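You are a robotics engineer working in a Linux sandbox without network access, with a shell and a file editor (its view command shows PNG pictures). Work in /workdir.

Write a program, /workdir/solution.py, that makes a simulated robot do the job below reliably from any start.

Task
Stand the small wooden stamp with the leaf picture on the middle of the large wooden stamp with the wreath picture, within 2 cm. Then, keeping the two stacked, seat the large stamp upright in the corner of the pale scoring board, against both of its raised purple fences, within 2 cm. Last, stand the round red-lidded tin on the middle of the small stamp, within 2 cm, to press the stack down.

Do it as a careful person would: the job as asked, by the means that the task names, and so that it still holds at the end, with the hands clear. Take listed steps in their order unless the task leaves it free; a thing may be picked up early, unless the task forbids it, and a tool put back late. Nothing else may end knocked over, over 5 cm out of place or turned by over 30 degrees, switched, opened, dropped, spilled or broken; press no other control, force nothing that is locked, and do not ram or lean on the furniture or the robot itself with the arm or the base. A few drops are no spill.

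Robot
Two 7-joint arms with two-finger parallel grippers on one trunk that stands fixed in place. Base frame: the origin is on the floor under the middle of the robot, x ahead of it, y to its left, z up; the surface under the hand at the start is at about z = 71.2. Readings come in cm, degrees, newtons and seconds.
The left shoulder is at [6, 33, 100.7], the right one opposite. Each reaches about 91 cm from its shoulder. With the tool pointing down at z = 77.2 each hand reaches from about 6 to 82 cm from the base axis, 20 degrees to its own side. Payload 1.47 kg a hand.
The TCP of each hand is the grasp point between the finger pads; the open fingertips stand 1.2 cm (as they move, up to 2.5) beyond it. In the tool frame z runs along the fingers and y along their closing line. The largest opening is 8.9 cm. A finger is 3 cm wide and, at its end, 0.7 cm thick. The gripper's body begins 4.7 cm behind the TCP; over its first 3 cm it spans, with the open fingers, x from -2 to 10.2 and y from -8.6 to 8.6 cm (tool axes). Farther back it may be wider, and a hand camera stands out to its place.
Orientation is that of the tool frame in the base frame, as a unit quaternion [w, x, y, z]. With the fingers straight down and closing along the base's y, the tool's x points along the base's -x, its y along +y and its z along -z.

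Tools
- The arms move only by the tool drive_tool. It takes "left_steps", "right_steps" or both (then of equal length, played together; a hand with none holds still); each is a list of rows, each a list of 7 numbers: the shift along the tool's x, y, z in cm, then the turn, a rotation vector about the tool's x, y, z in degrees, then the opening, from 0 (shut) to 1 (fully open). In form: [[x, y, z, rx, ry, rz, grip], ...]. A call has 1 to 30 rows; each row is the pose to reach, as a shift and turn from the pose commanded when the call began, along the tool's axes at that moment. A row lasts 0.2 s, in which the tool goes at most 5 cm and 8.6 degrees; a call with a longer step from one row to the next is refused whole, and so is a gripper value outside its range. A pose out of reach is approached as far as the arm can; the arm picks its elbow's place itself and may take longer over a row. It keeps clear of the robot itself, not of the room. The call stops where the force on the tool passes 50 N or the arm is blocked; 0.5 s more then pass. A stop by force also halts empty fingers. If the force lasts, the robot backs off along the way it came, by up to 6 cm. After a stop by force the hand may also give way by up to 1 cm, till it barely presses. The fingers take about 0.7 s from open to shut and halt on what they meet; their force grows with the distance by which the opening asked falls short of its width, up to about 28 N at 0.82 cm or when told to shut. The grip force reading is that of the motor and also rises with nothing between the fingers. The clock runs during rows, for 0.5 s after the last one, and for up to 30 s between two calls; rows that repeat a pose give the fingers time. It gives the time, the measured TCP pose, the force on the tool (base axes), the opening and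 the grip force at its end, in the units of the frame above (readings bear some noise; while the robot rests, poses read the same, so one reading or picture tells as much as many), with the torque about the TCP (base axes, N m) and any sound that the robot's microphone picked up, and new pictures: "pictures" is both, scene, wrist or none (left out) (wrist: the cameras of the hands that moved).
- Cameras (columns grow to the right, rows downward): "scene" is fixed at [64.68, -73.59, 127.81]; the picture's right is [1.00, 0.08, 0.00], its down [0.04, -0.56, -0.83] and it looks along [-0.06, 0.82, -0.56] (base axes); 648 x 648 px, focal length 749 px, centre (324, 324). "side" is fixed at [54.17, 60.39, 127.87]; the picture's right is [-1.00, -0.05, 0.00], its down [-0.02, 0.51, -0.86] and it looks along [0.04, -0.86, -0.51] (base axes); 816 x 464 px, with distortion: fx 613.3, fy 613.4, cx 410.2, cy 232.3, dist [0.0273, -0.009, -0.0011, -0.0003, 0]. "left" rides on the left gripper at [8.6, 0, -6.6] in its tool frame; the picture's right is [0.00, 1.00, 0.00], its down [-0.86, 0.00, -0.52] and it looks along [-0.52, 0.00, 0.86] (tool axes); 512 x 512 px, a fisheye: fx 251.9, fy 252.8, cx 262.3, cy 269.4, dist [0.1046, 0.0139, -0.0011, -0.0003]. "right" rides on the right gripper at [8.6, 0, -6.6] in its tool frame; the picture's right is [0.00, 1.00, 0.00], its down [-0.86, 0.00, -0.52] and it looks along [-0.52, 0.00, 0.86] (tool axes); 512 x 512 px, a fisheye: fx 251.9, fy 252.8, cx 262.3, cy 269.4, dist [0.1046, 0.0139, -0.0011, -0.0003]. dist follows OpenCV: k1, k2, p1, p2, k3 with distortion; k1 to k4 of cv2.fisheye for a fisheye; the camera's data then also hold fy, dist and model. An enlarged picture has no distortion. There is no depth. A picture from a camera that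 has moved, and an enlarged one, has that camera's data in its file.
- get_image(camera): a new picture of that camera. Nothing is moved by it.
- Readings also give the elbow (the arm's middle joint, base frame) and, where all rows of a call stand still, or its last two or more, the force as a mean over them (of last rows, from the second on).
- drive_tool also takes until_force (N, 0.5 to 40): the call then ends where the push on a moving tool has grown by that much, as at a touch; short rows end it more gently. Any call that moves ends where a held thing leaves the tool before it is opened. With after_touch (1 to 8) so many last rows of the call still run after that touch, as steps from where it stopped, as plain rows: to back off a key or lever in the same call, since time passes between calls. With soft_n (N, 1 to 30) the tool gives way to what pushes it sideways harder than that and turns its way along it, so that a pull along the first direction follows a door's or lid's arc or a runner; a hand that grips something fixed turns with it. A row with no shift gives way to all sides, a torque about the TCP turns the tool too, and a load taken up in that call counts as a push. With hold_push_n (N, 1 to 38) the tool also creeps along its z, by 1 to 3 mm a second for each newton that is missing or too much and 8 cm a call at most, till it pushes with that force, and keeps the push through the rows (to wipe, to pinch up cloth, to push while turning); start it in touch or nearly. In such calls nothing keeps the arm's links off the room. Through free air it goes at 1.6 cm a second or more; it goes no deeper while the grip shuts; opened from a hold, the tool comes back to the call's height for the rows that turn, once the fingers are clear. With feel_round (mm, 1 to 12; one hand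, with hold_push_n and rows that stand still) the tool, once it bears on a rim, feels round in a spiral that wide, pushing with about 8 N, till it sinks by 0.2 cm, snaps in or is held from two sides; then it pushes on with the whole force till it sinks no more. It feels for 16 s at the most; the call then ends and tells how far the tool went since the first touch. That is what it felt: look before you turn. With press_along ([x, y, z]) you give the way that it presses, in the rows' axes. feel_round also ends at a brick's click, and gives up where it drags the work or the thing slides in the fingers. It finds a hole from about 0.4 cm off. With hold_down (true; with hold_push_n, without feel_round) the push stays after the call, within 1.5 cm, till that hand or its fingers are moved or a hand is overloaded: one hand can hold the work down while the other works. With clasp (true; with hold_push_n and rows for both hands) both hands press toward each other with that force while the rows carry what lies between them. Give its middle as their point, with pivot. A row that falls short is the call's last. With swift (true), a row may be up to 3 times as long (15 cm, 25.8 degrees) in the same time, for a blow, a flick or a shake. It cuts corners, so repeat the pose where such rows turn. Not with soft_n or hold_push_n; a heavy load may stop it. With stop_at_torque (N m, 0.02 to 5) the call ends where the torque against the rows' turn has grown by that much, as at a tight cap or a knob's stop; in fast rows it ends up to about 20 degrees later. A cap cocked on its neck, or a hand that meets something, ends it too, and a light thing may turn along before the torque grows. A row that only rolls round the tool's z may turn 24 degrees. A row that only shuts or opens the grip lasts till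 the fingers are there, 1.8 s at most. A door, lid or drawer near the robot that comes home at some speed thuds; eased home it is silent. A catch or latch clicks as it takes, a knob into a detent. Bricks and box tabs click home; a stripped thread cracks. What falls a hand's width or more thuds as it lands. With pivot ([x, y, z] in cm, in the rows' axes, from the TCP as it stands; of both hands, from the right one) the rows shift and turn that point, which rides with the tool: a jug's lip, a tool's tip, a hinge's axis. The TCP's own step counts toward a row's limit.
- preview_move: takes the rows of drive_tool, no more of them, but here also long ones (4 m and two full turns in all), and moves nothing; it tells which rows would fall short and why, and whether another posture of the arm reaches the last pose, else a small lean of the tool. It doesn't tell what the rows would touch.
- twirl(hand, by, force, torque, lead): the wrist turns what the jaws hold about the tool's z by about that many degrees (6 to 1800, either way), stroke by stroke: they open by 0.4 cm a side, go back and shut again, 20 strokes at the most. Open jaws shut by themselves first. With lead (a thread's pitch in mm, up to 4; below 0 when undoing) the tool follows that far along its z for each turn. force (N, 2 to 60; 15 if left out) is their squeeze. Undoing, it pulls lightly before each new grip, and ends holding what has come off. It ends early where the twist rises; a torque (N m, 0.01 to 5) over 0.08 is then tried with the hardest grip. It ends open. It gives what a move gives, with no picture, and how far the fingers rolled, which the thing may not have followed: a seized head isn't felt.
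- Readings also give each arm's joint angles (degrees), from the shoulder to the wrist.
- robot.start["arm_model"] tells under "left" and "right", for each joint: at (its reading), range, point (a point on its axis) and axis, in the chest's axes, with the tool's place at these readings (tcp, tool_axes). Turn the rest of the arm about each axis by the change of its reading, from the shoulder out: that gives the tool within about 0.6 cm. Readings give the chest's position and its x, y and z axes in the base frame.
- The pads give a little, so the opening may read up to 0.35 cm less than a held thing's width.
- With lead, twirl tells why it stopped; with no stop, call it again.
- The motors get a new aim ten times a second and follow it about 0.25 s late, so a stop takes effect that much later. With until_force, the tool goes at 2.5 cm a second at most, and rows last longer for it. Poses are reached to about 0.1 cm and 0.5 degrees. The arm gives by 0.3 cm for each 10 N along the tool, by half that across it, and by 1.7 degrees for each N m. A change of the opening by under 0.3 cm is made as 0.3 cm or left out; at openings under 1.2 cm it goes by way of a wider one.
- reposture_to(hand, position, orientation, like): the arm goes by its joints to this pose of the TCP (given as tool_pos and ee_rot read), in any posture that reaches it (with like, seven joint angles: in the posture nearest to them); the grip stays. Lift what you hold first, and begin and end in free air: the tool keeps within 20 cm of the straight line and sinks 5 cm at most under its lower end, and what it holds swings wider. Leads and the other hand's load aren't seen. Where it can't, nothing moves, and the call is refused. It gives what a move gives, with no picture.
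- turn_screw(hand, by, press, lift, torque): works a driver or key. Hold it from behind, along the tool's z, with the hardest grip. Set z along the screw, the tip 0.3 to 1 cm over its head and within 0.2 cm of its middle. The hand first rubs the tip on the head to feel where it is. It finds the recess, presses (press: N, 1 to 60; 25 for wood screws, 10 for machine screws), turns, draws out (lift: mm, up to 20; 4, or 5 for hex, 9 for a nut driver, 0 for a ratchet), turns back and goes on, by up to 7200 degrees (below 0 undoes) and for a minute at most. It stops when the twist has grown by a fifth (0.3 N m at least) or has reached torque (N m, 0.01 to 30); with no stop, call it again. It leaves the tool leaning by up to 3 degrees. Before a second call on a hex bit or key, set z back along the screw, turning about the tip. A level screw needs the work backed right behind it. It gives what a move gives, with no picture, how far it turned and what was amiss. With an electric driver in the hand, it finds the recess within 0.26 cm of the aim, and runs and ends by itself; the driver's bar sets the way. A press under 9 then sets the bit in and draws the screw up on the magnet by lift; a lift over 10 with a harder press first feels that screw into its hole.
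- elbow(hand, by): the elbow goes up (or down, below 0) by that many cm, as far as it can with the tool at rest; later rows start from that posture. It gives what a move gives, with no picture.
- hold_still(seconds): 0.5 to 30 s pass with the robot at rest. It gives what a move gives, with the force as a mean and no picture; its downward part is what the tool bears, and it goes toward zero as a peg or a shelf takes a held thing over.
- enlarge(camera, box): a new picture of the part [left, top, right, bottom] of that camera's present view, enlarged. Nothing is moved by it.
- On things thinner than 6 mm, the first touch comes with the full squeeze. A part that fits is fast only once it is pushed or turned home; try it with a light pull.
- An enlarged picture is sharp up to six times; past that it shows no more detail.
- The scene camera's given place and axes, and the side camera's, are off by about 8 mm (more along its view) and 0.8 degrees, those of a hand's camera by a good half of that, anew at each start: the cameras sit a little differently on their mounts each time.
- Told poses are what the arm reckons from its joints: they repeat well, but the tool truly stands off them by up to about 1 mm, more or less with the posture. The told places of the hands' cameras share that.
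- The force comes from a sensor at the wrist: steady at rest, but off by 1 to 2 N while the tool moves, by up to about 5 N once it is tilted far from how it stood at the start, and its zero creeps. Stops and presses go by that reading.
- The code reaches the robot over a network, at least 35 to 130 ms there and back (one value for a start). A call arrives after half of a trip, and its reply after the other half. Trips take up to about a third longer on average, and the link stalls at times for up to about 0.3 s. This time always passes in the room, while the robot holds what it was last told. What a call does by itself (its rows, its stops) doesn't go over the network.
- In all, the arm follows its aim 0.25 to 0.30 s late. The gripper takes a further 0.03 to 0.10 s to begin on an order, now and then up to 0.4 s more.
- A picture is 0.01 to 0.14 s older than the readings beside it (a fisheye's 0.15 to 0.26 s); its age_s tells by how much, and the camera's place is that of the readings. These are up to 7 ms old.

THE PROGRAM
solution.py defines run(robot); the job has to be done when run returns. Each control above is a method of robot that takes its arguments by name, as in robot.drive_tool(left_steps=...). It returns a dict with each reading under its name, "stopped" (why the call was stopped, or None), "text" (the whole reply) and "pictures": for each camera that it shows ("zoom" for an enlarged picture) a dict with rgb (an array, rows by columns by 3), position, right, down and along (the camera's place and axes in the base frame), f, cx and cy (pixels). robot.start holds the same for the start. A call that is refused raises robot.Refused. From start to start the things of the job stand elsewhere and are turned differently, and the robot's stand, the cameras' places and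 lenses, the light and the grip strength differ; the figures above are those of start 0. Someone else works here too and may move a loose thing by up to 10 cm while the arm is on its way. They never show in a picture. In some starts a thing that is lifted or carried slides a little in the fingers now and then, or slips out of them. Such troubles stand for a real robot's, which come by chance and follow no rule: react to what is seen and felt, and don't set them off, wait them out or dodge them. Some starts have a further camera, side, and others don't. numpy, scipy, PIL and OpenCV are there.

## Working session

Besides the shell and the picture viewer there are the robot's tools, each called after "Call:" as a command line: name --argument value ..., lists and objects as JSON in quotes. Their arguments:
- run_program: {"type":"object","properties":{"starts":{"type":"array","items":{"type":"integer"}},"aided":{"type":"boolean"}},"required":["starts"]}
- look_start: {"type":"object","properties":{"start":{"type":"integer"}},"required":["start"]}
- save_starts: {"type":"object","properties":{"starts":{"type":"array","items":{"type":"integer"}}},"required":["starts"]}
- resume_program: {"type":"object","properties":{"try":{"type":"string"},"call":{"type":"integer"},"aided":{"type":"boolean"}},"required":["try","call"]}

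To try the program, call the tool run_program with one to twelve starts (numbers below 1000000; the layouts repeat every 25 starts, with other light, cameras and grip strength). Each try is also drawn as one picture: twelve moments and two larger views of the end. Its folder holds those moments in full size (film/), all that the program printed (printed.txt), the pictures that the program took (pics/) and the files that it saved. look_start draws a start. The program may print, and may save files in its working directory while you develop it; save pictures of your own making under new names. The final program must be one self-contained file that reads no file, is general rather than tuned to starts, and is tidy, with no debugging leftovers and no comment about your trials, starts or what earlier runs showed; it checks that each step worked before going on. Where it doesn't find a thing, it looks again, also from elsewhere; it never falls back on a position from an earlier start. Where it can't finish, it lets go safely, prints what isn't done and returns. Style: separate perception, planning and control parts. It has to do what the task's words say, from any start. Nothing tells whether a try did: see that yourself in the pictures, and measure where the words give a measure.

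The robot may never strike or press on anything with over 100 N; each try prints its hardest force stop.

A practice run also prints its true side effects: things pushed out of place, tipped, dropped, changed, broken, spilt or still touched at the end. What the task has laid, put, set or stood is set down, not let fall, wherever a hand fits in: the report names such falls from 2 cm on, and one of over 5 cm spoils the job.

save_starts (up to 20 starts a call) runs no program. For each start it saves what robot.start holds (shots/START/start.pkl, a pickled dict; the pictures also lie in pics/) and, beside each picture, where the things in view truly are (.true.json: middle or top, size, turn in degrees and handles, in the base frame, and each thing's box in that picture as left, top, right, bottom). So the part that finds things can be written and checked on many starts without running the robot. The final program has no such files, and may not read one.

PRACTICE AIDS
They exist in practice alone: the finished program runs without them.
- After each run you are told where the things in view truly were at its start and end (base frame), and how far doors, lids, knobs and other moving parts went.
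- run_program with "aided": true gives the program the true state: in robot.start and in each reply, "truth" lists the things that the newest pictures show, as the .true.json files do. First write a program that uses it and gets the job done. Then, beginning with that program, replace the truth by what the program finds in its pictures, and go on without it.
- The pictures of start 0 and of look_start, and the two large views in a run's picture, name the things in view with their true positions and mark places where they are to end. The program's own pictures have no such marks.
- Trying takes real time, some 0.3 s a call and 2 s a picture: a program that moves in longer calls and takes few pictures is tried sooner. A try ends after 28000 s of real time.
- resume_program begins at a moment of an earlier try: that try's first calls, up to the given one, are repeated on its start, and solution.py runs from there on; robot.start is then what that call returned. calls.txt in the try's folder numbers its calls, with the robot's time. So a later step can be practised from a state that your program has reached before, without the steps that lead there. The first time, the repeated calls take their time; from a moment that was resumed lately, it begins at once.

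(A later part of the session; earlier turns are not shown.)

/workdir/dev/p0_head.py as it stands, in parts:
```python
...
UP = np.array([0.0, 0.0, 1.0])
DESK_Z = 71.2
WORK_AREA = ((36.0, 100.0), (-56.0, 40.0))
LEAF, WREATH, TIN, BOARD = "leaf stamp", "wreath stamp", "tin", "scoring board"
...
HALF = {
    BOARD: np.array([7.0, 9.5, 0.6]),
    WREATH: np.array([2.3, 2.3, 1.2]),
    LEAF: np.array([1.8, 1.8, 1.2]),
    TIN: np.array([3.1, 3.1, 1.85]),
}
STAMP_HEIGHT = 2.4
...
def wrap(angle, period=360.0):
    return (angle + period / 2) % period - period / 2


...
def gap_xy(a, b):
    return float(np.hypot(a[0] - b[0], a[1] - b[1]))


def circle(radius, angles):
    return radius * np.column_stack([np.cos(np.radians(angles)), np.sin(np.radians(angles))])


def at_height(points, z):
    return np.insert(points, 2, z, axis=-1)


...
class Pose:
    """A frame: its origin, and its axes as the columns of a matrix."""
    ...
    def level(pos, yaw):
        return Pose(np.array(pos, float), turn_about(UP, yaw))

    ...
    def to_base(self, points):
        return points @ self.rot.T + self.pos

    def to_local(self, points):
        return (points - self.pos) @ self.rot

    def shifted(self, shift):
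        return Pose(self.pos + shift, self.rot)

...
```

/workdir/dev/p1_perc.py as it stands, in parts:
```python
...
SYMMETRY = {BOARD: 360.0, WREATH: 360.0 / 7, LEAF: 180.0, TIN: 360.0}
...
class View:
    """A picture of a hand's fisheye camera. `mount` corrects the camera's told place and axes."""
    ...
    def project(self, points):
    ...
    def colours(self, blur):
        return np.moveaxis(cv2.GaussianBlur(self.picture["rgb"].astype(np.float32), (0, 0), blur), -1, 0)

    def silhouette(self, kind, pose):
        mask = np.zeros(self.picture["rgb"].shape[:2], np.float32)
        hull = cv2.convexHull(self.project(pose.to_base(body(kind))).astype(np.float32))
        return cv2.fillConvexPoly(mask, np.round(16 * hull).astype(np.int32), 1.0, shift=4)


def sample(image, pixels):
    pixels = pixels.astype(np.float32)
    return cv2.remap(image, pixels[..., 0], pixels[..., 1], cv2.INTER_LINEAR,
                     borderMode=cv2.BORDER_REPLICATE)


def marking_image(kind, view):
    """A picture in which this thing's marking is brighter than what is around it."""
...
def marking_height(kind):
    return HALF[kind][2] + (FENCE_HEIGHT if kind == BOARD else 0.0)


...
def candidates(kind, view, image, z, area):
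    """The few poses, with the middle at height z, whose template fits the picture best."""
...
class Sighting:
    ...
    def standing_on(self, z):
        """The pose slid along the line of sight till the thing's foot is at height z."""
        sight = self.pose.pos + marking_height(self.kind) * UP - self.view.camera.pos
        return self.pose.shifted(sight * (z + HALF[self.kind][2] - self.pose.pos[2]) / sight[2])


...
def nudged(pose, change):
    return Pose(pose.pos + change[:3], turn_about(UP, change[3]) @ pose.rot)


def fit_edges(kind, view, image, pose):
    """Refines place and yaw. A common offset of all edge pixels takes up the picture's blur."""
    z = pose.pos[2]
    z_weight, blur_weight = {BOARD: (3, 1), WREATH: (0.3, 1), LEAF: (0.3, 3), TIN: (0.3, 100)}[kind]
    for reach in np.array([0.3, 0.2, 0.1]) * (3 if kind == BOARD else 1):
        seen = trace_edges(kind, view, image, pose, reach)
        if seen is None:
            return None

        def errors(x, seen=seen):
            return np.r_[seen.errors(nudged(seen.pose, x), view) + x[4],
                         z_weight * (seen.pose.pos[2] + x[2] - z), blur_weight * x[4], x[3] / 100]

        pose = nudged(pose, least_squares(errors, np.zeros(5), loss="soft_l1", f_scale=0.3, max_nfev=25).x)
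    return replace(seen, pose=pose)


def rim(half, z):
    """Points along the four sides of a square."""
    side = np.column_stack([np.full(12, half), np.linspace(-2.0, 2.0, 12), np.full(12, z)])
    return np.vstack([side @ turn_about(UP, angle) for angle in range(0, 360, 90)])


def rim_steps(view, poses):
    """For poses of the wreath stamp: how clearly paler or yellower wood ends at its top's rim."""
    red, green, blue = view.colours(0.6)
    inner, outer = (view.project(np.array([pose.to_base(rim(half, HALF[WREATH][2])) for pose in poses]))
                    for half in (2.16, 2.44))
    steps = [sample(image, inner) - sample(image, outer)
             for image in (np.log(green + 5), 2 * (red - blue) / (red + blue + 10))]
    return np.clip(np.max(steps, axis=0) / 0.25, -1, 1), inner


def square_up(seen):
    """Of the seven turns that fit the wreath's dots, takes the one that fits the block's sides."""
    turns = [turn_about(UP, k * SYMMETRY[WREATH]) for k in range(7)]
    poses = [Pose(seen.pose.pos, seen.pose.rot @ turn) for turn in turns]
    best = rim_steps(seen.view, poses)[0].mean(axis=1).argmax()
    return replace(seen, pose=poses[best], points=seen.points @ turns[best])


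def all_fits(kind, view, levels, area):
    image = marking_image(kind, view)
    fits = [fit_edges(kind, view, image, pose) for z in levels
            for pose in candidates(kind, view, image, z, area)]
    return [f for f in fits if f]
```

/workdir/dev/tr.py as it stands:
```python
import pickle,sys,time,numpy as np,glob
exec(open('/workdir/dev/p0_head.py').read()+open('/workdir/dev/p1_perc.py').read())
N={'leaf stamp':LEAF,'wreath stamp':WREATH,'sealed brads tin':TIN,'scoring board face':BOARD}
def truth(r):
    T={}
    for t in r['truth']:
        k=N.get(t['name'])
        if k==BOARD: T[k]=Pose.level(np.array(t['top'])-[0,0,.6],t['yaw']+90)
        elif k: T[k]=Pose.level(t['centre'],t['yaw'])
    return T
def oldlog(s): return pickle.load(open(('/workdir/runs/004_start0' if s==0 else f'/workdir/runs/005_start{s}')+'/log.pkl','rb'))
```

View /workdir/dev/m.png

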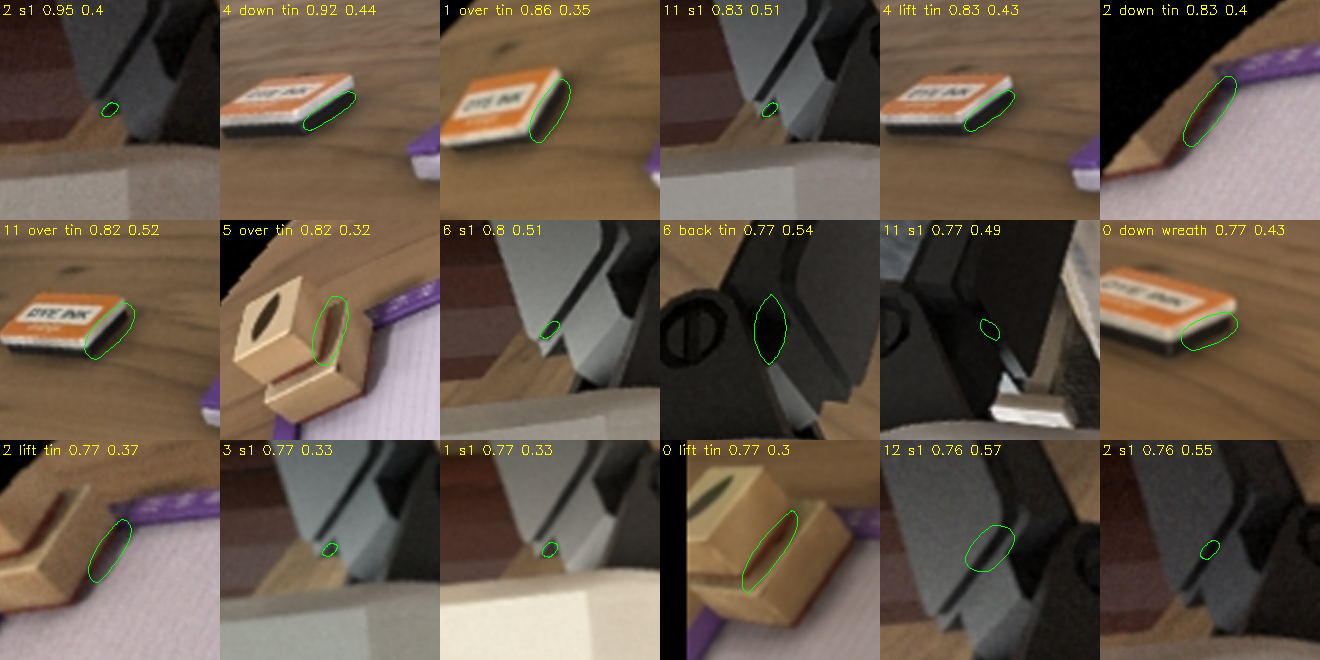

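```bash
cd /workdir/dev; python - <<'EOF'
s=open('p1_perc.py').read()
s=s[:s.index('def all_fits')]
s=s.replace('''    z_weight, blur_weight = {BOARD: (3, 1), WREATH: (0.3, 1), LEAF: (0.3, 3), TIN: (0.3, 100)}[kind]''','''    z_weight, blur_weight = {BOARD: (100, 1), WREATH: (0.3, 1), LEAF: (0.3, 3), TIN: (0.3, 100)}[kind]''')
s=s.replace('''def rim_steps(view, poses):
    """For poses of the wreath stamp: how clearly paler or yellower wood ends at its top's rim."""
    red, green, blue = view.colours(0.6)
''','''def rim_steps(view, poses):
    """For poses of the wreath stamp: how clearly paler or yellower wood ends at its top's rim."""
''').replace('''(np.log(green + 5), 2 * (red - blue) / (red + blue + 10))]''','''(np.log(view.colours(0.6)[1] + 5), 2 * view.yellowness())]''')
s=s.replace('''    def silhouette(self''','''    def yellowness(self):
        red, _, blue = self.colours(0.6)
        return (red - blue) / (red + blue + 10)

    def slant(self, point):
        """How far from straight down the camera looks at the point."""
        return float(np.degrees(np.arctan2(gap_xy(point, self.camera.pos), self.camera.pos[2] - point[2])))

    def silhouette(self''')
s+='''def convincing(seen):
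    if seen.kind == BOARD:
        return seen.quality > 0.5 and seen.view.slant(seen.pose.pos) < 62
    if seen.distance > 42 or seen.view.slant(seen.pose.pos + HALF[seen.kind][2] * UP) > 54:
        return False
    if seen.kind == LEAF:
        face = at_height(circle(1.55, np.arange(0, 360, 10)), marking_height(LEAF))
        wood = sample(seen.view.yellowness(), seen.view.project(seen.pose.to_base(face))[None]) > 0.05
        return seen.quality > 0.88 and seen.contrast > 0.34 and wood.mean() > 0.9
    return seen.quality > 0.7 and seen.contrast > 0.34


def find(kind, view, heights, area=WORK_AREA, guess=None):
    """The best sighting of a thing whose middle is near one of these heights, or None."""
    image = marking_image(kind, view)
    trials = [pose for z in heights for pose in candidates(kind, view, image, z, area)]
    fits = [fit_edges(kind, view, image, pose) for pose in trials + ([guess] if guess else [])]
    fits = [seen for seen in fits if seen and convincing(seen)
            and min(heights) - 2.5 < seen.pose.pos[2] < max(heights) + 2.5]
    if not fits:
        return None
    best = max(fits, key=lambda seen: seen.quality + seen.contrast)
    return square_up(best) if kind == WREATH else best


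def find_covered_wreath(view, leaf):
    """Finds the wreath stamp by what shows of its rim around the leaf stamp, seen from above."""
    covered = view.silhouette(LEAF, leaf)
    pose = leaf.shifted(-STAMP_HEIGHT * UP)
    for shifts, turns in ((np.arange(-11, 12) * 0.2, np.arange(-45, 45, 7.5)),
                          (np.arange(-3, 4) * 0.06, np.arange(-6, 7, 2.0))):
        poses = [nudged(pose, np.array([x, y, 0, turn])) for x, y, turn in product(shifts, shifts, turns)]
        steps, pixels = rim_steps(view, poses)
        hidden = sample(covered, pixels)
        scores = (steps * (1 - hidden) + 0.45 * hidden).mean(axis=1)
        pose = poses[scores.argmax()]
    return pose, scores.max()


def calibrate(sightings):
    """The correction of the camera's mount under which its pictures agree on things on the desk."""
    places, agreeing = {}, []
    for kind in dict.fromkeys(seen.kind for seen in sightings):
        poses = {seen: seen.standing_on(DESK_Z) for seen in sightings if seen.kind == kind}
        groups = [[seen for seen in poses if gap_xy(poses[seen].pos, pose.pos) < 2.5]
                  for pose in poses.values()]
        group = max(groups, key=len)
        places[kind] = poses[group[0]]
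        agreeing += group

    def errors(x):
        changes = dict(zip(places, np.insert(x[6:].reshape(-1, 3), 2, 0.0, axis=1)))
        parts = [0.7 * x[:6], x[6:] / 100]
        for seen in agreeing:
            place = places[seen.kind]
            yaw = seen.pose.yaw + wrap(place.yaw - seen.pose.yaw, SYMMETRY[seen.kind])
            miss = seen.errors(nudged(Pose.level(place.pos, yaw), changes[seen.kind]),
                               View(seen.view.picture, x[:6]))
            parts.append((miss - np.median(miss)) * 4 / np.sqrt(len(miss)))
        return np.concatenate(parts)

    return least_squares(errors, np.zeros(6 + 3 * len(places)), loss="soft_l1", f_scale=0.3, max_nfev=40).x[:6]
'''
open('p1_perc.py','w').write(s)
EOF
cat > t3.py <<'EOF'
exec(open('tr.py').read())
ALL=pickle.load(open('obs.pkl','rb'))
for s in range(13):
    log=oldlog(s); S=[]
    for tag,r in log:
        if tag in('s1','s2','s3'):
            v=View(r['pictures']['right'],np.zeros(6))
            S+=[f for f in (find(k,v,[DESK_Z+HALF[k][2]]) for k in HALF) if f]
    t0=time.time(); m=calibrate(S); dt=time.time()-t0
    E=[]
    for tag,k,pic,pts,pix,nrm,pos,rot in ALL[s][1]:
        if tag.split()[0] not in('hover','near','back') or k==BOARD: continue
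        a,b=View(pic,m),View(pic,ALL[s][0])
        if np.linalg.norm(pos-b.camera.pos)>25: continue
        p=a.camera.to_base(b.camera.to_local(pos)); sight=p-a.camera.pos; q=p+sight*(pos[2]-p[2])/sight[2]
        E.append([gap_xy(q,pos),p[2]-pos[2]])
    E=np.array(E); print(s,len(S),'%.1fs'%dt,np.round(m-ALL[s][0],2),'xy max %.2f'%E[:,0].max(),'dz',np.round([E[:,1].min(),E[:,1].max()],2))
    o=[]
    for tag,r in log:
        if tag in ('back leaf','over wreath','hover wreath','back wreath'):
            v=View(r['pictures']['right'],m); T=truth(r); f=find(LEAF,v,[T[LEAF].pos[2]],[(T[LEAF].pos[i]-2,T[LEAF].pos[i]+2) for i in (0,1)])
            leaf=f.standing_on(T[LEAF].pos[2]-1.2); t0=time.time(); w,sc=find_covered_wreath(v,leaf)
            if WREATH in T: o.append(f"{tag[:9]} sl{v.slant(leaf.pos):.0f} {np.round(w.pos[:2]-T[WREATH].pos[:2],1)} {wrap(w.yaw-T[WREATH].yaw,90):.0f} sc{sc:.2f}")
    print('    ',' | '.join(o),'%.1fs'%(time.time()-t0))
EOF
python t3.py
```

```text
0 10 0.8s [ 0.02  0.1  -0.01  0.09  0.01 -0.13] xy max 0.08 dz [-0.04  0.  ]
     back leaf sl10 [-0.1 -0.1] -0 sc0.87 | over wrea sl5 [ 0.1 -0. ] -0 sc0.96 | hover wre sl6 [-0.2 -0.1] -0 sc0.80 | back wrea sl23 [-0.6  0.1] 0 sc0.74 0.6s
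1 10 0.5s [ 0.05  0.13  0.33  0.13  0.02 -0.15] xy max 0.16 dz [-0.35 -0.33]
     back leaf sl11 [-0.2 -0.1] -2 sc0.87 | over wrea sl2 [-0.  -0.1] -2 sc0.95 | hover wre sl3 [-0.1 -0.2] 0 sc0.97 | back wrea sl17 [-0.3  0.1] -0 sc0.84 0.8s
2 11 0.4s [ 0.22 -0.17  0.27 -0.41 -0.34  0.05] xy max 0.18 dz [-0.29 -0.22]
     back leaf sl10 [-0.2  0. ] 0 sc0.86 | over wrea sl3 [ 0.  -0.1] 0 sc0.94 | hover wre sl3 [ 0.  -0.1] 0 sc0.80 | back wrea sl16 [-0.3  0.1] 1 sc0.83 0.7s
3 11 0.6s [ 0.15  0.06  0.12  0.22 -0.2   0.37] xy max 0.11 dz [-0.14 -0.1 ]
     back leaf sl11 [ 0.  -0.2] 2 sc0.87 | over wrea sl7 [ 0.  -0.2] -1 sc0.92 | hover wre sl10 [0.1 0.1] -0 sc0.84 | back wrea sl11 [-0.2 -0.1] -0 sc0.83 0.7s
4 8 0.4s [ 0.1   0.19  0.24  0.4   0.13 -0.41] xy max 0.24 dz [-0.29 -0.23]
     back leaf sl16 [ 0.1 -0.2] 2 sc0.87 | over wrea sl6 [ 0.4 -0.2] -0 sc0.88 | hover wre sl9 [ 0.2 -0.2] 0 sc0.76 | back wrea sl25 [-0.4 -0.1] 0 sc0.85 0.7s
5 8 0.5s [ 0.17  0.32  0.15  0.25  0.41 -0.31] xy max 0.40 dz [-0.19 -0.07]
     back leaf sl11 [-0.1 -0.3] 1 sc0.87 | over wrea sl7 [-0.  -0.3] 1 sc0.80 | hover wre sl9 [-0.1 -0.3] 1 sc0.71 | back wrea sl12 [-0.2 -0.3] -2 sc0.86 0.7s
6 9 0.8s [ 0.02 -0.01  0.04  0.09  0.03  0.32] xy max 0.06 dz [-0.04 -0.03]
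     back leaf sl11 [ 0.  -0.1] -2 sc0.87 | over wrea sl7 [0.  0.1] -0 sc0.86 | hover wre sl10 [ 0.1 -0. ] -0 sc0.85 | back wrea sl12 [-0.1  0.2] 0 sc0.86 0.7s
7 10 0.6s [ 0.02 -0.05  0.08 -0.05  0.23 -0.07] xy max 0.12 dz [-0.08 -0.07]
     back leaf sl10 [-0.2 -0. ] 0 sc0.86 | over wrea sl9 [0.1 0. ] -0 sc0.78 | hover wre sl13 [ 0.1 -0. ] 2 sc0.73 | back wrea sl11 [-0.1  0. ] 2 sc0.85 0.7s
8 9 0.4s [-0.1  -0.03 -0.01  0.01  0.19 -0.28] xy max 0.07 dz [0.01 0.02]
     back leaf sl11 [-0.1 -0.1] -2 sc0.87 | over wrea sl8 [0. 0.] 0 sc0.86 | hover wre sl11 [ 0.2 -0. ] 0 sc0.80 | back wrea sl12 [-0.   0.1] 1 sc0.86 0.7s
9 10 0.5s [ 0.    0.07 -0.05  0.05  0.06 -0.16] xy max 0.07 dz [0.04 0.05]
     back leaf sl13 [ 0.  -0.2] 2 sc0.85 | over wrea sl7 [-0.  -0.2] -0 sc0.93 | hover wre sl9 [ 0.1 -0. ] 2 sc0.77 | back wrea sl14 [-0.1 -0.1] -1 sc0.86 0.8s
10 12 0.8s [-0.02  0.17  0.09  0.12  0.25 -0.49] xy max 0.16 dz [-0.11 -0.03]
     back leaf sl11 [-0.3 -0.2] 0 sc0.87 | over wrea sl9 [-0.1 -0.3] 0 sc0.86 | hover wre sl12 [ 0.  -0.2] 0 sc0.77 | back wrea sl12 [-0.3  0.1] 1 sc0.84 0.6s
11 10 1.1s [ 0.04  0.17  0.12  0.21  0.   -0.29] xy max 0.13 dz [-0.18 -0.12]
     back leaf sl10 [ 0.  -0.1] 2 sc0.87 | over wrea sl6 [-0.2 -0.1] 0 sc0.87 | hover wre sl8 [-0.   0.1] 0 sc0.84 | back wrea sl24 [-0.5  0.3] 3 sc0.80 0.7s
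12 11 0.5s [-0.11  0.13  0.03 -0.02  0.25 -0.37] xy max 0.16 dz [-0.04  0.01]
     back leaf sl11 [-0.2 -0.1] 2 sc0.87 | over wrea sl8 [-0.1 -0. ] -0 sc0.85 | hover wre sl11 [-0.1 -0. ] -0 sc0.81 | back wrea sl12 [-0.3  0.2] -0 sc0.86 0.7s
```

```bash
cd /workdir/dev; ls; wc -l p0_head.py p1_perc.py; sed -n 1,60p p1_perc.py; tail -n 75 p1_perc.py
```

```text
a2.py
aided_v1.py
cam.py
crops.py
events.py
fit_shapes.py
fits.pkl
logm.py
m.png
m2.png
mont.py
obs.pkl
p0_head.py
p1_perc.py
resid.py
sheet.py
sheet_right_0.png
sheet_scene_0.png
sheet_scene_12.png
t1.py
t2.py
t3.py
table.py
tr.py
  121 p0_head.py
  307 p1_perc.py
  428 total
# --------------------------------------------------------------------------------------------------
# Perception
# --------------------------------------------------------------------------------------------------

SYMMETRY = {BOARD: 360.0, WREATH: 360.0 / 7, LEAF: 180.0, TIN: 360.0}
SEARCH_YAWS = {BOARD: range(0, 360, 6), WREATH: range(0, 51, 9), LEAF: range(0, 180, 12), TIN: [0]}
SEARCH_LEVELS = {BOARD: [0.0], WREATH: [0.6], LEAF: [0.6, 3.0], TIN: [0.6, 3.0, 6.0]}
WREATH_RADIUS = 1.12


class View:
    """A picture of a hand's fisheye camera. `mount` corrects the camera's told place and axes."""

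    def __init__(self, picture, mount):
        self.picture = picture
        told = Pose(np.array(picture["position"], float),
                    np.column_stack([picture[axis] for axis in ("right", "down", "along")]))
        self.camera = told @ Pose(mount[:3], turn_about(mount[3:], 1.0))

    def project(self, points):
        lens = self.picture
        x, y, z = np.moveaxis(self.camera.to_local(points), -1, 0)
        radius = np.hypot(x, y) + 1e-9
        angle = np.minimum(np.arctan2(radius, z), 1.5)
        scale = angle * np.polyval([*lens["dist"][::-1], 1.0], angle ** 2) / radius
        return np.stack([lens["f"] * scale * x + lens["cx"],
                         lens["fy"] * scale * y + lens["cy"]], axis=-1)

    def shows(self, pixels):
        height, width = self.picture["rgb"].shape[:2]
        return ((pixels > 2) & (pixels < [width - 3, height - 3])).all(axis=-1)

    def colours(self, blur):
        return np.moveaxis(cv2.GaussianBlur(self.picture["rgb"].astype(np.float32), (0, 0), blur), -1, 0)

    def yellowness(self):
        red, _, blue = self.colours(0.6)
        return (red - blue) / (red + blue + 10)

    def slant(self, point):
        """How far from straight down the camera looks at the point."""
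        return float(np.degrees(np.arctan2(gap_xy(point, self.camera.pos), self.camera.pos[2] - point[2])))

    def silhouette(self, kind, pose):
        mask = np.zeros(self.picture["rgb"].shape[:2], np.float32)
        hull = cv2.convexHull(self.project(pose.to_base(body(kind))).astype(np.float32))
        return cv2.fillConvexPoly(mask, np.round(16 * hull).astype(np.int32), 1.0, shift=4)


def sample(image, pixels):
    pixels = pixels.astype(np.float32)
    return cv2.remap(image, pixels[..., 0], pixels[..., 1], cv2.INTER_LINEAR,
                     borderMode=cv2.BORDER_REPLICATE)


def marking_image(kind, view):
    """A picture in which this thing's marking is brighter than what is around it."""
    if kind == BOARD:
        _, green, blue = view.colours(0.8)
        return (blue - green) / (blue + green + 12)
    steps = [sample(image, inner) - sample(image, outer)
             for image in (np.log(view.colours(0.6)[1] + 5), 2 * view.yellowness())]
    return np.clip(np.max(steps, axis=0) / 0.25, -1, 1), inner


def square_up(seen):
    """Of the seven turns that fit the wreath's dots, takes the one that fits the block's sides."""
    turns = [turn_about(UP, k * SYMMETRY[WREATH]) for k in range(7)]
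    poses = [Pose(seen.pose.pos, seen.pose.rot @ turn) for turn in turns]
    best = rim_steps(seen.view, poses)[0].mean(axis=1).argmax()
    return replace(seen, pose=poses[best], points=seen.points @ turns[best])


def convincing(seen):
    if seen.kind == BOARD:
        return seen.quality > 0.5 and seen.view.slant(seen.pose.pos) < 62
    if seen.distance > 42 or seen.view.slant(seen.pose.pos + HALF[seen.kind][2] * UP) > 54:
        return False
    if seen.kind == LEAF:
        face = at_height(circle(1.55, np.arange(0, 360, 10)), marking_height(LEAF))
        wood = sample(seen.view.yellowness(), seen.view.project(seen.pose.to_base(face))[None]) > 0.05
        return seen.quality > 0.88 and seen.contrast > 0.34 and wood.mean() > 0.9
    return seen.quality > 0.7 and seen.contrast > 0.34


def find(kind, view, heights, area=WORK_AREA, guess=None):
    """The best sighting of a thing whose middle is near one of these heights, or None."""
    image = marking_image(kind, view)
    trials = [pose for z in heights for pose in candidates(kind, view, image, z, area)]
    fits = [fit_edges(kind, view, image, pose) for pose in trials + ([guess] if guess else [])]
    fits = [seen for seen in fits if seen and convincing(seen)
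            and min(heights) - 2.5 < seen.pose.pos[2] < max(heights) + 2.5]
    if not fits:
        return None
    best = max(fits, key=lambda seen: seen.quality + seen.contrast)
    return square_up(best) if kind == WREATH else best


def find_covered_wreath(view, leaf):
    """Finds the wreath stamp by what shows of its rim around the leaf stamp, seen from above."""
    covered = view.silhouette(LEAF, leaf)
    pose = leaf.shifted(-STAMP_HEIGHT * UP)
    for shifts, turns in ((np.arange(-11, 12) * 0.2, np.arange(-45, 45, 7.5)),
                          (np.arange(-3, 4) * 0.06, np.arange(-6, 7, 2.0))):
        poses = [nudged(pose, np.array([x, y, 0, turn])) for x, y, turn in product(shifts, shifts, turns)]
        steps, pixels = rim_steps(view, poses)
        hidden = sample(covered, pixels)
        scores = (steps * (1 - hidden) + 0.45 * hidden).mean(axis=1)
        pose = poses[scores.argmax()]
    return pose, scores.max()


def calibrate(sightings):
    """The correction of the camera's mount under which its pictures agree on things on the desk."""
    places, agreeing = {}, []
    for kind in dict.fromkeys(seen.kind for seen in sightings):
        poses = {seen: seen.standing_on(DESK_Z) for seen in sightings if seen.kind == kind}
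        groups = [[seen for seen in poses if gap_xy(poses[seen].pos, pose.pos) < 2.5]
                  for pose in poses.values()]
        group = max(groups, key=len)
        places[kind] = poses[group[0]]
        agreeing += group

    def errors(x):
        changes = dict(zip(places, np.insert(x[6:].reshape(-1, 3), 2, 0.0, axis=1)))
        parts = [0.7 * x[:6], x[6:] / 100]
        for seen in agreeing:
            place = places[seen.kind]
            yaw = seen.pose.yaw + wrap(place.yaw - seen.pose.yaw, SYMMETRY[seen.kind])
            miss = seen.errors(nudged(Pose.level(place.pos, yaw), changes[seen.kind]),
                               View(seen.view.picture, x[:6]))
            parts.append((miss - np.median(miss)) * 4 / np.sqrt(len(miss)))
        return np.concatenate(parts)

    return least_squares(errors, np.zeros(6 + 3 * len(places)), loss="soft_l1", f_scale=0.3, max_nfev=40).x[:6]
```

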